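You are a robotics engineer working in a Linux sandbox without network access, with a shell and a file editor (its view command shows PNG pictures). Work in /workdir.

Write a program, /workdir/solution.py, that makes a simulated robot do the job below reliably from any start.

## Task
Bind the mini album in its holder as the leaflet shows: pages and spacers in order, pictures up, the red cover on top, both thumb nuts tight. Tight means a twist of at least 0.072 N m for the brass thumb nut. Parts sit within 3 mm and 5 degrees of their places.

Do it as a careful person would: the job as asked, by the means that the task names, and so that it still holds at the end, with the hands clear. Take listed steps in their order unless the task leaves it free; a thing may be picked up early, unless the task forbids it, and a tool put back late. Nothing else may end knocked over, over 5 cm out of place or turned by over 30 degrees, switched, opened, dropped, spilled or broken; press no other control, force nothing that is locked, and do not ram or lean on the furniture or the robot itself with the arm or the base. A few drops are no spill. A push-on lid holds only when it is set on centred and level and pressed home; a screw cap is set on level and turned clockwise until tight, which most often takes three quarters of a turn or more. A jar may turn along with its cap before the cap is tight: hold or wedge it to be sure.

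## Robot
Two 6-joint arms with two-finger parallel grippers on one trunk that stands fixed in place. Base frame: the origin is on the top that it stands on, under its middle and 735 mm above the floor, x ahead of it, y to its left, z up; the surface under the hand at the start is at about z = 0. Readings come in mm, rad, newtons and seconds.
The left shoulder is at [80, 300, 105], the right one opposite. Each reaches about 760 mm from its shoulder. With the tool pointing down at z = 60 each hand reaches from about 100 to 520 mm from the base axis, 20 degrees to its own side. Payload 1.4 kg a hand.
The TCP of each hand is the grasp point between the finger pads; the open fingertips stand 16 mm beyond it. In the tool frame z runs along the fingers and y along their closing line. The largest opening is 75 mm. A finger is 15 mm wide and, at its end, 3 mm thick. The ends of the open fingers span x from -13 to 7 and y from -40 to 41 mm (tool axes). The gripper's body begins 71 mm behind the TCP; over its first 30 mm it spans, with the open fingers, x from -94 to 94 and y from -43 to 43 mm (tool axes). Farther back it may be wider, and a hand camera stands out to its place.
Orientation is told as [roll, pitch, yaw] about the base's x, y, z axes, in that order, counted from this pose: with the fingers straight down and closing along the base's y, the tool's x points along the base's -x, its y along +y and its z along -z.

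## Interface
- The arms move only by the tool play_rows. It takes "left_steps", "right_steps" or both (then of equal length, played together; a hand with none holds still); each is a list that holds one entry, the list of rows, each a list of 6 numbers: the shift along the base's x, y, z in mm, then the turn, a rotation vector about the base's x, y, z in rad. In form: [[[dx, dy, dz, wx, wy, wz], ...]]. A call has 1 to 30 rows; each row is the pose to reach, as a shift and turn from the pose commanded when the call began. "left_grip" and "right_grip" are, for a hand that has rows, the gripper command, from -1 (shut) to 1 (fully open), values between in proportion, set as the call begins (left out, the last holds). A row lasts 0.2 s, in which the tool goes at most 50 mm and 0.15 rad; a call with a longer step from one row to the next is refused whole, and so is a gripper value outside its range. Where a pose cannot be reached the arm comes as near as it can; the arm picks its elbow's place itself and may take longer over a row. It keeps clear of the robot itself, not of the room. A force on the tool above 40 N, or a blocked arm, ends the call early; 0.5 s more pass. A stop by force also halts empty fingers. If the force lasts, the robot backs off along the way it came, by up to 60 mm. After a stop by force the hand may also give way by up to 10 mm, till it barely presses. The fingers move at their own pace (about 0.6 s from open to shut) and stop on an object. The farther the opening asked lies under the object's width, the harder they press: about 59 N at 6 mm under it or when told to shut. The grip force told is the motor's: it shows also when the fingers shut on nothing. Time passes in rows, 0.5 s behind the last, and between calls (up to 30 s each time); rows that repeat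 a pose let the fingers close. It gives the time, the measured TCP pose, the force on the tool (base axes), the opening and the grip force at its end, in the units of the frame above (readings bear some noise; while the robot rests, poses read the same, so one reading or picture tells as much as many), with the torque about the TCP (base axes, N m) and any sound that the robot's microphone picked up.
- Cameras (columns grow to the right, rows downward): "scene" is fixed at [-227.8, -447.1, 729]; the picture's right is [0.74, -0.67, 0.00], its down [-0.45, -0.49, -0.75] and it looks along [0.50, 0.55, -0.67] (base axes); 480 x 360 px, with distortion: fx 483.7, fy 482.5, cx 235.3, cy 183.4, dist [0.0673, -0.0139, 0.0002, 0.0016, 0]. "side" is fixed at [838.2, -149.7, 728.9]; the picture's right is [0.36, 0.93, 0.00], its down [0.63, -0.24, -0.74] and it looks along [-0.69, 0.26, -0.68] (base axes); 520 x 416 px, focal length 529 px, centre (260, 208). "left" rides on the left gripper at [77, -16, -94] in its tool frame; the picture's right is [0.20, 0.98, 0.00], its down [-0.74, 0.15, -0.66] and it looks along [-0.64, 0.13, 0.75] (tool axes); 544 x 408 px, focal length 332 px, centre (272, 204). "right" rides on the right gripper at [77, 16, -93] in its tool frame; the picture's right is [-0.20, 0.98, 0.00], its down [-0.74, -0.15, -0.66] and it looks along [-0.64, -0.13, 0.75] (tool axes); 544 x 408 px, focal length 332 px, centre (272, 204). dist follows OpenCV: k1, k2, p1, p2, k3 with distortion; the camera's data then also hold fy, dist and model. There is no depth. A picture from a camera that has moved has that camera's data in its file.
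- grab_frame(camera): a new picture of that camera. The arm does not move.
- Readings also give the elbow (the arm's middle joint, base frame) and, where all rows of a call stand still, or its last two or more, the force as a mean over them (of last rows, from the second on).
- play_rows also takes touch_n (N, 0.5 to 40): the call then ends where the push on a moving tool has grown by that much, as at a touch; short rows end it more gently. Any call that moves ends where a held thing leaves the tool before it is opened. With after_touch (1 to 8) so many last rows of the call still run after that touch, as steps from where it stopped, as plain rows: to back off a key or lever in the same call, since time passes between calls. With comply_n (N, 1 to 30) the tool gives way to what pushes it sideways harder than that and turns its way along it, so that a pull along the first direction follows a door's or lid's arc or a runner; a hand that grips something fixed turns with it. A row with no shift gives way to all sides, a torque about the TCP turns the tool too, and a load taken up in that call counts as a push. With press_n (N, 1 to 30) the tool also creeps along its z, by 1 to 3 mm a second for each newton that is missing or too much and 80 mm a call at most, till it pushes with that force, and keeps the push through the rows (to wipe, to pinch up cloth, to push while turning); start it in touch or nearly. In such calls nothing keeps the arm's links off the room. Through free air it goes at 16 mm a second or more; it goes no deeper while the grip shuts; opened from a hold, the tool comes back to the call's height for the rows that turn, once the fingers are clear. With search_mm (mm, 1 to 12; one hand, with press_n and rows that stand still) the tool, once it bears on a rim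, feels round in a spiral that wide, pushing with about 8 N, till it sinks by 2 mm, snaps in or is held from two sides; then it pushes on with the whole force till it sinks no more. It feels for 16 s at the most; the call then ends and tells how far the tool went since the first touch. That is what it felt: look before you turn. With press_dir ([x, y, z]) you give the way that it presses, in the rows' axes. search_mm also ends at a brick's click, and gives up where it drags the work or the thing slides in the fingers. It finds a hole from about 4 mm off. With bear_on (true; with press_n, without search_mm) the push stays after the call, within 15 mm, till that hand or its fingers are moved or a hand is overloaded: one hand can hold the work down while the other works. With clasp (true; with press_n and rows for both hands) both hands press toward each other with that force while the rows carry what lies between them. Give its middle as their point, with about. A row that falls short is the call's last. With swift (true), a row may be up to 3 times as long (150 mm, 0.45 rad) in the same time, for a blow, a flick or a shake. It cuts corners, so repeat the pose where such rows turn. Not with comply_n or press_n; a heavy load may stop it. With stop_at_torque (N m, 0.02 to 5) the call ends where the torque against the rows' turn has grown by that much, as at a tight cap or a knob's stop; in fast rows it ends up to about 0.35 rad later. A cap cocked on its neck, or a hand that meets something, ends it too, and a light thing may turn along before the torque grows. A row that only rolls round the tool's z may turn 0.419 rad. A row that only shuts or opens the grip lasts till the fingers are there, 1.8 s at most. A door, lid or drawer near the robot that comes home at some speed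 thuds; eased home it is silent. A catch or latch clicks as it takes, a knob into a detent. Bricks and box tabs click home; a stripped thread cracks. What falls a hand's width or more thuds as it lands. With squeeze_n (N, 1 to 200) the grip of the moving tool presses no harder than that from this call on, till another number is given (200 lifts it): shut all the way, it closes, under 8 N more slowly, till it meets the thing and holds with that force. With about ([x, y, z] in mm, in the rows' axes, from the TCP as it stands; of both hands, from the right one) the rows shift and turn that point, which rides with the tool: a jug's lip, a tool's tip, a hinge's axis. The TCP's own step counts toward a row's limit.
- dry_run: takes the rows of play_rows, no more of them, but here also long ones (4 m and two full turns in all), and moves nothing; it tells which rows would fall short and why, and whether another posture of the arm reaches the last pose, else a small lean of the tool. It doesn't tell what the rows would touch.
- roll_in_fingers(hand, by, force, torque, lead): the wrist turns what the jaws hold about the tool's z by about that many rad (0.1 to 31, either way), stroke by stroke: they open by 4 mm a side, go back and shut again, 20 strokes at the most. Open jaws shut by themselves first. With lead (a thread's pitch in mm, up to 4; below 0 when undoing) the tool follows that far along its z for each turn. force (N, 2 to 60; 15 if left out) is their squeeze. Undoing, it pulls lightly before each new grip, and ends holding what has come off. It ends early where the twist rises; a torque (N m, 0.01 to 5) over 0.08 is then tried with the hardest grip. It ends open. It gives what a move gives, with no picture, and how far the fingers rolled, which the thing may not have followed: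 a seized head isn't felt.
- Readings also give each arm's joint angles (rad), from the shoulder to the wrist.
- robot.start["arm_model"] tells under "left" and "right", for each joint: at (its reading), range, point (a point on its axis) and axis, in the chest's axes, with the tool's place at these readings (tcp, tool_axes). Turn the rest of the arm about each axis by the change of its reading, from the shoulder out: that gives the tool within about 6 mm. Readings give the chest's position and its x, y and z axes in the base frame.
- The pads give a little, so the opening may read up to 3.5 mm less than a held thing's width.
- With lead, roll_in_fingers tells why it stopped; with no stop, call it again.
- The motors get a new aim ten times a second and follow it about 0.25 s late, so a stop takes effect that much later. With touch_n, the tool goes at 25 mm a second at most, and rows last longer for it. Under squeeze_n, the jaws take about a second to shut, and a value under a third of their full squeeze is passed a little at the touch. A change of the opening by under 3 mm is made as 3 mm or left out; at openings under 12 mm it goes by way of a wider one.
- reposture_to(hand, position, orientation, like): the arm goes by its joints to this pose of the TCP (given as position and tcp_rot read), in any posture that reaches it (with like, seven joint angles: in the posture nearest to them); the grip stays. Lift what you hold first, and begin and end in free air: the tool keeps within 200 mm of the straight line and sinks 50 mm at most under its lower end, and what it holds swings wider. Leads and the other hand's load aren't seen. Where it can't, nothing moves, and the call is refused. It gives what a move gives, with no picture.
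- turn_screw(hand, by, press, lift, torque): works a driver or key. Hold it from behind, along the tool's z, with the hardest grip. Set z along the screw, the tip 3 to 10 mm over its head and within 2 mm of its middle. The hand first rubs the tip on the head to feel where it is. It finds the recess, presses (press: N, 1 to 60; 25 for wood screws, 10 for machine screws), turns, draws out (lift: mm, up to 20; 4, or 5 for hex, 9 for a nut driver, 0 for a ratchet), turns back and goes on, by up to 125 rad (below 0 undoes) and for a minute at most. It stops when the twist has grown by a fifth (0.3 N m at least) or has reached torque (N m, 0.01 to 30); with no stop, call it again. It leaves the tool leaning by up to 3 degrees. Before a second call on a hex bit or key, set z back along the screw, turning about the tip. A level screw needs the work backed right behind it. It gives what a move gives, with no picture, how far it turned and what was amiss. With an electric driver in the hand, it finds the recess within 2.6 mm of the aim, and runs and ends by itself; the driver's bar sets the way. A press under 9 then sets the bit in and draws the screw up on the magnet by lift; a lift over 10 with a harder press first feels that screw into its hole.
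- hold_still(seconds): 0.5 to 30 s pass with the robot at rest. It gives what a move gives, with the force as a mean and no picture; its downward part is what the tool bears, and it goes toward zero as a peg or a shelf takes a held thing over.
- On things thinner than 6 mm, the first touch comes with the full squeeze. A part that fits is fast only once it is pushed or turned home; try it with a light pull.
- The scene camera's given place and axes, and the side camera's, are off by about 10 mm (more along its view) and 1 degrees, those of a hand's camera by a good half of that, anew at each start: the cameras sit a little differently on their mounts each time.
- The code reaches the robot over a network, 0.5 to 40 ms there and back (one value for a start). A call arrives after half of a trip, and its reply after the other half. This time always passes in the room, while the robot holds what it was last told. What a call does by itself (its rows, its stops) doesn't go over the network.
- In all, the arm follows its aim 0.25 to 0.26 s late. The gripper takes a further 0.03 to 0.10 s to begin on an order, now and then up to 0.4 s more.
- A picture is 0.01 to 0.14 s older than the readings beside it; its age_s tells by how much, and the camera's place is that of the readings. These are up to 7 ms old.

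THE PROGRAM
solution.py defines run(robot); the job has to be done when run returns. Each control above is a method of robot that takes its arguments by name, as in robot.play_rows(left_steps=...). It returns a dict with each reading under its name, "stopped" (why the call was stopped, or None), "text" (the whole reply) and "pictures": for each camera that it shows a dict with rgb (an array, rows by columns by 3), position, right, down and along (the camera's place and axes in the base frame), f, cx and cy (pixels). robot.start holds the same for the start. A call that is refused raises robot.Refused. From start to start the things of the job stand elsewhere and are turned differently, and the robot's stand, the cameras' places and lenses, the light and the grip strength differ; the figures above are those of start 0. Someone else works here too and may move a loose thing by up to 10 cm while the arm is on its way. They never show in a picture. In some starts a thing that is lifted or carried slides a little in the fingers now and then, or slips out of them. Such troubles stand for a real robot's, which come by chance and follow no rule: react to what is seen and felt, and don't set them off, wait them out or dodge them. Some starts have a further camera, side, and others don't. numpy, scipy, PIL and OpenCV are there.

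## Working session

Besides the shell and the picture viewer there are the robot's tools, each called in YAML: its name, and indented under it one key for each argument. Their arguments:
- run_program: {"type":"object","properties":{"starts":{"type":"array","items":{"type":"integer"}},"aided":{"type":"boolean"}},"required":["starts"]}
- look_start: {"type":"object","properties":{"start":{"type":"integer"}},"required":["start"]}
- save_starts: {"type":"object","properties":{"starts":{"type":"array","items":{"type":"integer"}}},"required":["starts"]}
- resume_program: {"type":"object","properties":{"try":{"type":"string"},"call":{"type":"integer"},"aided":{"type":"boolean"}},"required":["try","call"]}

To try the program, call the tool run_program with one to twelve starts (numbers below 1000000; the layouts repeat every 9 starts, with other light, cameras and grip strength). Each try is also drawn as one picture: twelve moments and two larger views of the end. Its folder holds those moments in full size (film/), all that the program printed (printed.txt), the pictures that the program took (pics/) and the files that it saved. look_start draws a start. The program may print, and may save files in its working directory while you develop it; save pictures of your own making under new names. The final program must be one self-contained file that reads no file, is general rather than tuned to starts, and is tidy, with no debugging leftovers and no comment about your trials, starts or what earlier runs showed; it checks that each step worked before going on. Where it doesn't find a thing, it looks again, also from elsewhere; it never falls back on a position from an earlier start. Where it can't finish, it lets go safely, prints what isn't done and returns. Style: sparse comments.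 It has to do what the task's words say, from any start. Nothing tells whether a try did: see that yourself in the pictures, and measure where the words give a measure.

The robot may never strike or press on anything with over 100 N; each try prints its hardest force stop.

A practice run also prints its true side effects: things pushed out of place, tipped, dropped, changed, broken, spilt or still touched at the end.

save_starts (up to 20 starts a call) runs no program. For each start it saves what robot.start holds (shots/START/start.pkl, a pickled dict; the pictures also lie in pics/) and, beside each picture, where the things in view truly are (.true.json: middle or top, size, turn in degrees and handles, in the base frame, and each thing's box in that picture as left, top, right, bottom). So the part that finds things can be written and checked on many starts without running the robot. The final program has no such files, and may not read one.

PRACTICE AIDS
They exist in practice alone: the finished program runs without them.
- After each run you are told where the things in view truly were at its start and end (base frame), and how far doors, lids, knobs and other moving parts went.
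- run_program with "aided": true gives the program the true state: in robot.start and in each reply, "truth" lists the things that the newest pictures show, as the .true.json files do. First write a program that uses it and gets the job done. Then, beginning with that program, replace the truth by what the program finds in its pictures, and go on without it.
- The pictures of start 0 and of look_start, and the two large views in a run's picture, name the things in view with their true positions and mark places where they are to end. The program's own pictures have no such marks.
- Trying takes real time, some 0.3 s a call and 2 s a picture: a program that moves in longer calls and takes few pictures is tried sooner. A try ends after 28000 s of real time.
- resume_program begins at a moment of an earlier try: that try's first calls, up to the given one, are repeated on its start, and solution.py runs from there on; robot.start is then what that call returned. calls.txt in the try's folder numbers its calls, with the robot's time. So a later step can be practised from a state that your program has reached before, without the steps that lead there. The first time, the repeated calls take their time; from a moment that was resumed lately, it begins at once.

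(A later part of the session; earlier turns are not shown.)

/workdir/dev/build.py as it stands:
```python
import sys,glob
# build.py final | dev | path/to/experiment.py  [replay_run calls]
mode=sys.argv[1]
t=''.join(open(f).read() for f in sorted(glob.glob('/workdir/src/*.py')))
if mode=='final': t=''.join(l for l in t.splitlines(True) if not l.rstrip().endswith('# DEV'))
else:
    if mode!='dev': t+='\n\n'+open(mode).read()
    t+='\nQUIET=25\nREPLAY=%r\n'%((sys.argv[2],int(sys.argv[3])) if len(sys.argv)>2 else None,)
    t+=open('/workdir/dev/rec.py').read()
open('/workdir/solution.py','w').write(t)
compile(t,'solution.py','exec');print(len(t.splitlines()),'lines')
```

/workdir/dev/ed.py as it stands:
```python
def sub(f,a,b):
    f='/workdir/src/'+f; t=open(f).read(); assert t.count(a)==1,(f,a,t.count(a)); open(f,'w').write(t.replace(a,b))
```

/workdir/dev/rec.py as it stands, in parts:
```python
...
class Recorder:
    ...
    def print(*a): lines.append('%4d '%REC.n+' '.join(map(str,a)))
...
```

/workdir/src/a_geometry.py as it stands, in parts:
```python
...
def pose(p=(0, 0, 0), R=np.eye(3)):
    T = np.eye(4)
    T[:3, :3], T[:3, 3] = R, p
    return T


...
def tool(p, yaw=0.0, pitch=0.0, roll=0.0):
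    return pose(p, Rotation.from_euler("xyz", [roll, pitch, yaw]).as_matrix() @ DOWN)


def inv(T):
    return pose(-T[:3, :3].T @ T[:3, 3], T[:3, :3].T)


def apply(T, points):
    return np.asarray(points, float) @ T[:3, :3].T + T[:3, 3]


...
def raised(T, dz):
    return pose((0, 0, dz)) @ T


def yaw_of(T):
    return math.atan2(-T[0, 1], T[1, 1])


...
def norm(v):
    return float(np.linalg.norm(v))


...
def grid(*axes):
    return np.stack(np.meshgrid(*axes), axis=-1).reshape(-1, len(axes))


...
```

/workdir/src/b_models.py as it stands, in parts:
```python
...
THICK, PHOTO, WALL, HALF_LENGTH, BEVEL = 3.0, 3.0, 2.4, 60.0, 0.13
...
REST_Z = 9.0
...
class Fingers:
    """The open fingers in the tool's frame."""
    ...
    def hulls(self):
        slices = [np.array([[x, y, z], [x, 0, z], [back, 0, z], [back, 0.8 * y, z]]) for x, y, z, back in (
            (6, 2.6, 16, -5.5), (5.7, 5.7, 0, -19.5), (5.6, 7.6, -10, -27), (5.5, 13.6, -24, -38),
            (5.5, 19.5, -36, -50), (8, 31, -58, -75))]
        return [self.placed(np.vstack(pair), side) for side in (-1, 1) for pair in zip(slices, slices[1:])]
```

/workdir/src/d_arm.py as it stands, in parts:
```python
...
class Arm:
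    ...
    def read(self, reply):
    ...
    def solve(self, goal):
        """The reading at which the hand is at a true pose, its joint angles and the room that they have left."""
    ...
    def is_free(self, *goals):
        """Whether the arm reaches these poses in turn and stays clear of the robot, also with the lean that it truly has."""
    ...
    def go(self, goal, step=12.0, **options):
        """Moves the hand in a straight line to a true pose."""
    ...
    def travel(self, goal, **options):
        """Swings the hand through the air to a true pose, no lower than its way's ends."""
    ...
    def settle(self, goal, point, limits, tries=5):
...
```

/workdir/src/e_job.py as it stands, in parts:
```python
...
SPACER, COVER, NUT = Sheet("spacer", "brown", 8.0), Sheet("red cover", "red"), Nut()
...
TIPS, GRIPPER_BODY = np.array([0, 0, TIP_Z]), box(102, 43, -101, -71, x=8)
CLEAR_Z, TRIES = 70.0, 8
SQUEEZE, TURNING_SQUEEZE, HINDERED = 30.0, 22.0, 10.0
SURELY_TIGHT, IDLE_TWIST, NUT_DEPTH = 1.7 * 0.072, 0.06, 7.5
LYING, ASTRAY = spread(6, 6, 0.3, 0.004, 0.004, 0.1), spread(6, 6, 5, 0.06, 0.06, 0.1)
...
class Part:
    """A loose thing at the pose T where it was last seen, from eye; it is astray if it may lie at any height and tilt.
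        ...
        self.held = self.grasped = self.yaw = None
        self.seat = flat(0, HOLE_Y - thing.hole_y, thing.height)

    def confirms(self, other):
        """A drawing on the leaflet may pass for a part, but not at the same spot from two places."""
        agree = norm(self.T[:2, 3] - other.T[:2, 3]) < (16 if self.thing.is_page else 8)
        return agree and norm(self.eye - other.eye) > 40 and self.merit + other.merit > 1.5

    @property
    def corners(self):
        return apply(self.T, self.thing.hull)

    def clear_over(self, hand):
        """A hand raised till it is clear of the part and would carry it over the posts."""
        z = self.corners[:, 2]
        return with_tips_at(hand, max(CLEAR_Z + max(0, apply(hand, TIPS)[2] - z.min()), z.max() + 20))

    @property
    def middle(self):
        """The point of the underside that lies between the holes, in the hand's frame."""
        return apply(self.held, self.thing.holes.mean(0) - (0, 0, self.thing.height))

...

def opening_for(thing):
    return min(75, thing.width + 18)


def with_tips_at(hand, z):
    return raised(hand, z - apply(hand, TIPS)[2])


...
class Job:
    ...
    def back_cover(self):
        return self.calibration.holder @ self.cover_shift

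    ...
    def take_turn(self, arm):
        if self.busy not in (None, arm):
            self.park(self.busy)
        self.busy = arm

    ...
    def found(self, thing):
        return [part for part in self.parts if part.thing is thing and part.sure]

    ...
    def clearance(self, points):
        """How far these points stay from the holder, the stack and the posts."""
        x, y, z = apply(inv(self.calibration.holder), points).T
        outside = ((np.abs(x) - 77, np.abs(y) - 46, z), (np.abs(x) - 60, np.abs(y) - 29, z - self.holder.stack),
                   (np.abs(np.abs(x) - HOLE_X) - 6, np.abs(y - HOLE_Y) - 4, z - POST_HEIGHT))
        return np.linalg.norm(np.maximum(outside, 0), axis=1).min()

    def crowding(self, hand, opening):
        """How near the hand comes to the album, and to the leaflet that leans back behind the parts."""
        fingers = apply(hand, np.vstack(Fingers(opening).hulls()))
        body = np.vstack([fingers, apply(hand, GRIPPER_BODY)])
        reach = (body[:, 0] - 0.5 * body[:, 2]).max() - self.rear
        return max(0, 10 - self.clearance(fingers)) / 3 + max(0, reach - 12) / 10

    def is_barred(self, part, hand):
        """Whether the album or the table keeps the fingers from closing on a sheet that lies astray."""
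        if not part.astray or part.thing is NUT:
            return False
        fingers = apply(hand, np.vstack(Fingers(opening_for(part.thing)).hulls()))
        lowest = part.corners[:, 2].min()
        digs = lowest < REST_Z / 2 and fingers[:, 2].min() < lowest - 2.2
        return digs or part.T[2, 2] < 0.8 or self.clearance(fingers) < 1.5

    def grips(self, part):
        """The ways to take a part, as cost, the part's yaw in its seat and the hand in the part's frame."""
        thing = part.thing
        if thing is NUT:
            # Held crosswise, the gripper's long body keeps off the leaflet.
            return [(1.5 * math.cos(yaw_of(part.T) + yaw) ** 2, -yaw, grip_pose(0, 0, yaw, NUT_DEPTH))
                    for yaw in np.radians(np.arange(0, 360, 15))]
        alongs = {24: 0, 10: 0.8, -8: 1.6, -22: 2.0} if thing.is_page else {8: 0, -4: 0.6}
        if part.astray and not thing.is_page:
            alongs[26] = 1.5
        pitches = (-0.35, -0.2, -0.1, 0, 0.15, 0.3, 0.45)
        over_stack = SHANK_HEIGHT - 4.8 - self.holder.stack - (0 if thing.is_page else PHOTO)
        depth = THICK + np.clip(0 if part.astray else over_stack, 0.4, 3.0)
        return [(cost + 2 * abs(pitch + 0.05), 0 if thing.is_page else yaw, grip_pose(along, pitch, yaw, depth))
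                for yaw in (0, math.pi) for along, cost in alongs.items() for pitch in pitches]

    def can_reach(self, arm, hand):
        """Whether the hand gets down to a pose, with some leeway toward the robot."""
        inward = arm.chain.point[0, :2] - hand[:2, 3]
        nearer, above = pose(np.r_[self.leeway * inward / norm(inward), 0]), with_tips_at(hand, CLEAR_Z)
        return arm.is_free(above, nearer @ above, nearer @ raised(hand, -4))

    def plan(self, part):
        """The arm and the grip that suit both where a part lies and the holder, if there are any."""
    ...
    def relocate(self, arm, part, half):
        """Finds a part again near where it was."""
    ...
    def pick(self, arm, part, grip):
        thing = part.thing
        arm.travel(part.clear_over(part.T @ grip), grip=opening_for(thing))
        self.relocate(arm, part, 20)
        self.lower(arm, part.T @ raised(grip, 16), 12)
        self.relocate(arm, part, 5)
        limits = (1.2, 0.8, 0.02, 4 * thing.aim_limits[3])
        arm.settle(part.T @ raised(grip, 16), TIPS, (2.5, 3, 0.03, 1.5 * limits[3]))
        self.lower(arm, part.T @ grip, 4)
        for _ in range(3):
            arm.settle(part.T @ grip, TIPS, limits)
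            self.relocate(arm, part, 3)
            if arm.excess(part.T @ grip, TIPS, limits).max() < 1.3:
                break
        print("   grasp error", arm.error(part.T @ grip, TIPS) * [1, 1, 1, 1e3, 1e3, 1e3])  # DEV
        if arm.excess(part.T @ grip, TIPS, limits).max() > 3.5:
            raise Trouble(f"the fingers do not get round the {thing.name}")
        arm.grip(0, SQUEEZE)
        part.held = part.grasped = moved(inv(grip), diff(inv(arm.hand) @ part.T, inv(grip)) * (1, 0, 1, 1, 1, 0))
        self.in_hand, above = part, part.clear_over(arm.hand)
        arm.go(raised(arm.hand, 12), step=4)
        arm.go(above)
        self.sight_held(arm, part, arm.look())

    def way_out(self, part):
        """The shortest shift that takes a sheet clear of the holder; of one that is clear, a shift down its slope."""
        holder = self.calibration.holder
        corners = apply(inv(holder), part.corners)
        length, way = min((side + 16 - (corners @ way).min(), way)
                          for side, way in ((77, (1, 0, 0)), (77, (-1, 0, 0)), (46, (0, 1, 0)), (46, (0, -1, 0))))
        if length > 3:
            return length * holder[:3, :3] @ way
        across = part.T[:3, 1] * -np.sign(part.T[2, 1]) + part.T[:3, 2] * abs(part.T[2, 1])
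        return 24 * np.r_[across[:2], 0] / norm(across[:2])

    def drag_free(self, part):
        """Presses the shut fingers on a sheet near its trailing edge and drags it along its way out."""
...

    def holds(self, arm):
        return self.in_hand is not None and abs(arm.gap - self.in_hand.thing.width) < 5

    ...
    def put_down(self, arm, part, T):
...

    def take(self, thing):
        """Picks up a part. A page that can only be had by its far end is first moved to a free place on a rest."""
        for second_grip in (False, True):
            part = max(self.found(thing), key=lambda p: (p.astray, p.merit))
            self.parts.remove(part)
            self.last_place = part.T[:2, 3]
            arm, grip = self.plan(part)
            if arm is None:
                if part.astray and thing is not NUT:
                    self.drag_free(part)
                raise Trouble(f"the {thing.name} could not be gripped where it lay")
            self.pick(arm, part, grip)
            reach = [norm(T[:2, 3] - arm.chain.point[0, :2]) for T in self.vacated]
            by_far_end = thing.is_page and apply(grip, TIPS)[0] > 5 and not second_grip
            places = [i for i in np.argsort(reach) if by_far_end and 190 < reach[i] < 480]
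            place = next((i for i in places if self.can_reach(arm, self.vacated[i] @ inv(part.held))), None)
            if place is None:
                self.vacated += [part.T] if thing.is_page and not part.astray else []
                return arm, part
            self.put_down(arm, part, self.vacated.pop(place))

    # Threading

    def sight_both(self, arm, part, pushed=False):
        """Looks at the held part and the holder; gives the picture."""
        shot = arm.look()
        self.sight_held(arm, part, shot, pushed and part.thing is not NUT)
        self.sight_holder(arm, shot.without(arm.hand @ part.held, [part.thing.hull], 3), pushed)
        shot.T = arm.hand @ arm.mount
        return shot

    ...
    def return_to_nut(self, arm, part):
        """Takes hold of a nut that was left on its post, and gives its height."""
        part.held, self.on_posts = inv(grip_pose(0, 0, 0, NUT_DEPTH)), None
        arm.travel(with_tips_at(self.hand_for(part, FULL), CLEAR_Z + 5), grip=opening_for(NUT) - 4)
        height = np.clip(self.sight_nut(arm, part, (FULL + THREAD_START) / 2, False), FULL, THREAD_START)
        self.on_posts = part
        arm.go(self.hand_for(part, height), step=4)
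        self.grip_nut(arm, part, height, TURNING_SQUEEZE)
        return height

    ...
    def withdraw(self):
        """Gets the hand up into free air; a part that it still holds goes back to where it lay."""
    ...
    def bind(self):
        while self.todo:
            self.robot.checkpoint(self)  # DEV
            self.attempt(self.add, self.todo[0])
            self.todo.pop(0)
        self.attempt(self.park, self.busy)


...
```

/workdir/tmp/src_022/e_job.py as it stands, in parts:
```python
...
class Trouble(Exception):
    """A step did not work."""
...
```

View /workdir/tmp/a.png

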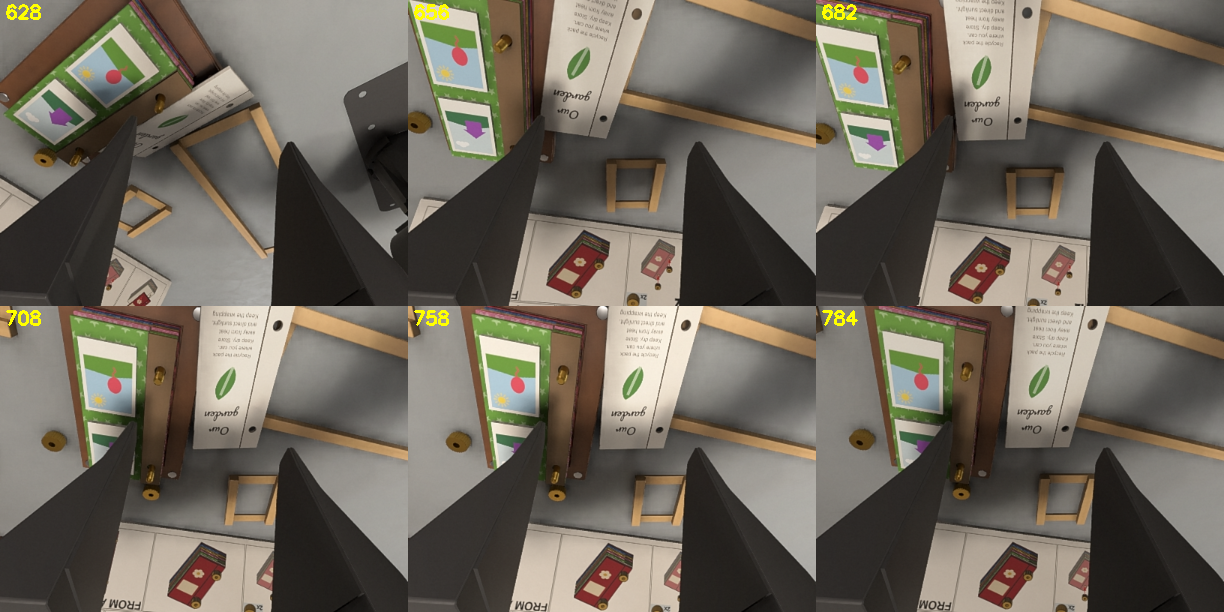

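```bash
cd /workdir/dev && python3 - <<'EOF'
from ed import sub
E='e_job.py'
sub(E,'''    @property
    def corners(self):''','''    @property
    def opening(self):
        return min(75, self.thing.width + (11 if self.astray and self.thing is not NUT else 18))

    @property
    def corners(self):''')
sub(E,'''def opening_for(thing):
    return min(75, thing.width + 18)


''','')
t=open('/workdir/src/e_job.py').read()
t=t.replace('opening_for(NUT) - 4','NUT_OPENING').replace('opening_for(part.thing)','part.opening').replace('opening_for(thing)','part.opening')
t=t.replace('SURELY_TIGHT, IDLE_TWIST, NUT_DEPTH = 1.7 * 0.072, 0.06, 7.5','SURELY_TIGHT, IDLE_TWIST, NUT_DEPTH, NUT_OPENING = 1.7 * 0.072, 0.06, 7.5, 32.0')
i,j=t.index('    def way_out('),t.index('    def holds(')
t=t[:i]+t[j:]
t=t.replace('''    # Threading
''','''    # Freeing a sheet that the fingers cannot get round

    def end_pushes(self, part):
        """Pushes along a sheet's length after which it can be gripped, as cost, fingertips' spot and way."""
        pushes, grips = [], self.grips(part)
        for end, length in grid((-1, 1), (15, 30, 45)):
            way = -end * length * np.r_[part.T[:2, 0], 0]
            shifted = Part(part.thing, pose(way) @ part.T, part.merit, True, part.eye)
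            if self.clearance(shifted.corners + (0, 0, 4)) >= min(0.5, self.clearance(part.corners + (0, 0, 4))):
                if not all(self.is_barred(shifted, shifted.T @ grip) for _, _, grip in grips):
                    spot = apply(part.T, (end * (HALF_LENGTH + 10), 0, -THICK - 2))
                    pushes.append((length / 15, spot, way * (1 + 4 / length)))
        return pushes

    def drags(self, part):
        """Drags down a sheet's slope, or else away from the holder, by pressing near its trailing edge."""
        across = part.T[:3, 1]
        slope = abs(across[2])
        back = np.sign(across[2] if slope > 0.1 else across @ (self.back_cover[:3, 3] - part.T[:3, 3]))
        way = np.r_[(slope * part.T[:3, 2] - back * across)[:2], 0]
        return [(4 + abs(x) / 25, apply(part.T, (x, back * (part.thing.half - 8 * part.T[2, 2]), 0)), 30 * way / norm(way))
                for x in (-40, -20, 0, 20, 40)]

    def dislodge(self, part):
        """Shifts a sheet with the shut fingers, which follow down whatever they rest on."""
        ranked = []
        for cost, spot, way in self.end_pushes(part) + self.drags(part):
            for yaw in np.arange(8) * math.pi / 4:
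                hand = tool(spot, math.atan2(way[1], way[0]) + yaw) @ pose(-TIPS)
                effort = cost + 0.3 * abs(math.cos(yaw)) + 2 * self.crowding(raised(hand, 4), 0)
                effort += 2 * sum(norm(spot[:2] + way[:2] - tried) < 14 for tried in self.trouble_spots)
                ranked += [(effort + norm(spot[:2] - arm.chain.point[0, :2]) / 150, arm, hand, way, cost > 3.5) for arm in self.arms]
        for _, arm, hand, way, pressing in sorted(ranked, key=lambda entry: entry[0]):
            path = part.clear_over(hand), hand, pose(way) @ hand
            if min(arm.solve(goal)[2] for goal in path) > 0.04:
                self.take_turn(arm)
                if arm.is_free(*path):
                    break
        else:
            raise Trouble(f"the {part.thing.name} is out of reach")
        print("   dislodge", arm.side, pressing, part.T[:3, 3], "normal", part.T[:3, 2] * 100, "at", apply(hand, TIPS), "way", way, "yaw", yaw_of(hand))  # DEV
        arm.travel(path[0], grip=75)
        spot = apply(inv(part.T) @ hand, TIPS)
        with contextlib.suppress(Trouble):
            self.relocate(arm, part, 12)
        hand = pose(apply(part.T, spot) - apply(hand, TIPS)) @ hand
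        arm.go(raised(hand, 10), step=6, grip=0)
        arm.settle(raised(hand, 8), TIPS, (1.5, 2, 0.04, 0.1), 3)
        floor = 0 if pressing else max(0, apply(hand, TIPS)[2])
        for share in np.r_[0, 0, np.linspace(0, 1, 2 + int(norm(way) / 4))]:
            arm.go(with_tips_at(pose(share * way) @ hand, max(apply(arm.hand, TIPS)[2] - 4, floor)), step=3, unhindered=False)
            print("     dragging", apply(arm.hand, TIPS), arm.force)  # DEV
        self.last_place = part.T[:2, 3] + way[:2]

    # Threading
''')
open('/workdir/src/e_job.py','w').write(t)
sub(E,'self.drag_free(part)','self.dislodge(part)')
sub(E,'''        fingers = apply(hand, np.vstack(Fingers(part.opening).hulls()))
        lowest = part.corners[:, 2].min()
        digs = lowest < REST_Z / 2 and fingers[:, 2].min() < lowest - 2.2
        return digs or part.T[2, 2] < 0.8 or self.clearance(fingers) < 1.5
''','''        fingers = apply(raised(hand, GIVE), np.vstack(Fingers(part.opening).hulls()))
        lowest = part.corners[:, 2].min()
        return fingers[:, 2].min() < lowest < REST_Z / 2 or part.T[2, 2] < 0.8 or self.clearance(fingers) < 0.5
''')
sub(E,'CLEAR_Z, TRIES = 70.0, 8','CLEAR_Z, GIVE, TRIES = 70.0, 3.5, 8')
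sub(E,'''        if part.astray and not thing.is_page:
            alongs[26] = 1.5
''','''        if part.astray:
            alongs.update({26: 1.5, -26: 2.5, 40: 3, -40: 3.5, 52: 4, -52: 4.5})
''')
sub(E,'limits = (1.2, 0.8, 0.02, 4 * thing.aim_limits[3])','limits = (1.2, 1.2 if part.astray else 0.8, 0.02, 4 * thing.aim_limits[3])')
t=open('/workdir/src/e_job.py').read()
i,j=t.index('    def take(self'),t.index('    # Freeing a sheet')
t=t[:i]+'''    def take(self, thing):
        """Picks up a part. A sheet that can only be had by an end is first moved to a free place on a rest."""
        for second_grip in (False, True):
            part = max(self.found(thing), key=lambda p: (p.astray, p.merit))
            self.parts.remove(part)
            self.last_place = part.T[:2, 3]
            arm, grip = self.plan(part)
            if arm is None:
                if part.astray and thing is not NUT:
                    self.dislodge(part)
                raise Trouble(f"the {thing.name} could not be gripped where it lay")
            self.pick(arm, part, grip)
            by_end = not second_grip and not -30 < apply(grip, TIPS)[0] < (5 if thing.is_page else 30)
            places = [T for half, T in self.vacated if by_end and half == thing.half]
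            places.sort(key=lambda T: norm(T[:2, 3] - arm.chain.point[0, :2]))
            place = next((T for T in places if 190 < norm(T[:2, 3] - arm.chain.point[0, :2]) < 480
                          and self.can_reach(arm, T @ inv(part.held))), None)
            if place is None:
                self.vacated += [(thing.half, part.T)] if thing is not NUT and not part.astray else []
                return arm, part
            self.vacated = [entry for entry in self.vacated if entry[1] is not place]
            self.put_down(arm, part, place)
            part.astray = False

'''+t[j:]
open('/workdir/src/e_job.py','w').write(t)
EOF
cat > exp_r.py <<'EOF'
# practice only: resume an older checkpoint
def resume(job,trouble=False):
    job.__dict__.setdefault('last_place',None)
    job.vacated=[v if isinstance(v,tuple) else (29.0,v) for v in job.vacated]
    try:
        if trouble: job.withdraw()
        job.todo=job.todo[:1]
        job.bind()
    except Trouble as t: print('GAVE UP',t)
EOF
cd .. && python3 dev/build.py dev/exp_r.py 035_start209 609
```

```text
1641 lines
```

resume_program:
  try: "035_start209"
  call: 609
  aided: true

```text
start 209: the program ran to its end; ended at 831 s after 130 calls; force stops 0; side effects: none; picture: runs/037_start209/film.png
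truly, at the start (base frame, mm): blue album page middle [164.0, -120.0, 12.0], turned -92.0 degrees; chipboard spacer middle [328.0, 215.0, 11.0], turned 11.0 degrees; yellow album page middle [218.0, 376.0, 12.0], turned -95.0 degrees; chipboard spacer middle [297.0, -86.0, 11.0], turned -25.0 degrees; pink album page middle [167.0, -32.0, 12.0], turned -92.0 degrees; chipboard spacer middle [373.0, 224.0, 11.0], turned 11.0 degrees; green album page middle [203.0, 201.0, 12.0], turned -95.0 degrees; chipboard spacer middle [339.0, -105.0, 11.0], turned -25.0 degrees; white title page middle [210.0, 288.0, 11.0], turned -95.0 degrees; album front cover middle [161.0, -208.0, 11.0], turned -92.0 degrees; brass thumb nut middle [352.0, 104.0, 6.0], turned -81.0 degrees; brass thumb nut middle [300.0, 14.0, 6.0], turned -84.0 degrees; spacer rest middle [350.0, 219.0, 5.0], turned 11.0 degrees; album leaflet middle [520.0, 190.0, 133.0], turned -93.0 degrees; letter t type block middle [549.0, -223.0, 12.0], turned 3.0 degrees; wood furniture strip middle [492.0, -155.0, 6.0], turned 90.0 degrees
truly, at the end (base frame, mm): blue album page middle [242.0, 84.0, 20.0], turned -90.0 degrees; chipboard spacer middle [242.0, 105.0, 27.0], turned 90.0 degrees; yellow album page middle [242.0, 84.0, 26.0], turned -90.0 degrees; chipboard spacer middle [242.0, 105.0, 39.0], turned -90.0 degrees; pink album page middle [241.0, 84.0, 32.0], turned -89.0 degrees; chipboard spacer middle [242.0, 105.0, 33.0], turned 90.0 degrees; green album page middle [242.0, 84.0, 38.0], turned -90.0 degrees; chipboard spacer middle [242.0, 105.0, 21.0], turned -90.0 degrees; white title page middle [241.0, 84.0, 42.0], turned -90.0 degrees; album front cover middle [161.0, -208.0, 11.0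], turned -92.0 degrees; brass thumb nut middle [352.0, 104.0, 6.0], turned -81.0 degrees; brass thumb nut middle [300.0, 14.0, 6.0], turned -84.0 degrees; page rest middle [210.0, 293.0, 5.0], turned -93.0 degrees; spacer rest middle [350.0, 219.0, 5.0], turned 11.0 degrees; spacer rest middle [318.0, -95.0, 5.0], turned -25.0 degrees; page rest middle [164.0, -120.0, 5.0], turned -92.0 degrees
 637 Setback: the title page could not be gripped where it lay.
 649 title page left [229.7 135.5  16.2] [-52.    0.   -1.4] pitch -0.35 cost 7.92 crowding 1.45 normal [-0.3 18.6 98.3]
 675 title page right [ 171.2 -131.    12. ] [-24.   0.  -5.] pitch -0.0 cost 3.0 crowding 0.0 normal [  0.    0.1 100. ]
 734   through 0 1 
cpu 36
```

```bash
cd /workdir; ls; wc -l src/*
```

```text
dev
pics
runs
shots
solution.py
src
start0
tmp
  124 src/a_geometry.py
  163 src/b_models.py
  211 src/c_vision.py
  277 src/d_arm.py
  804 src/e_job.py
 1579 total
```

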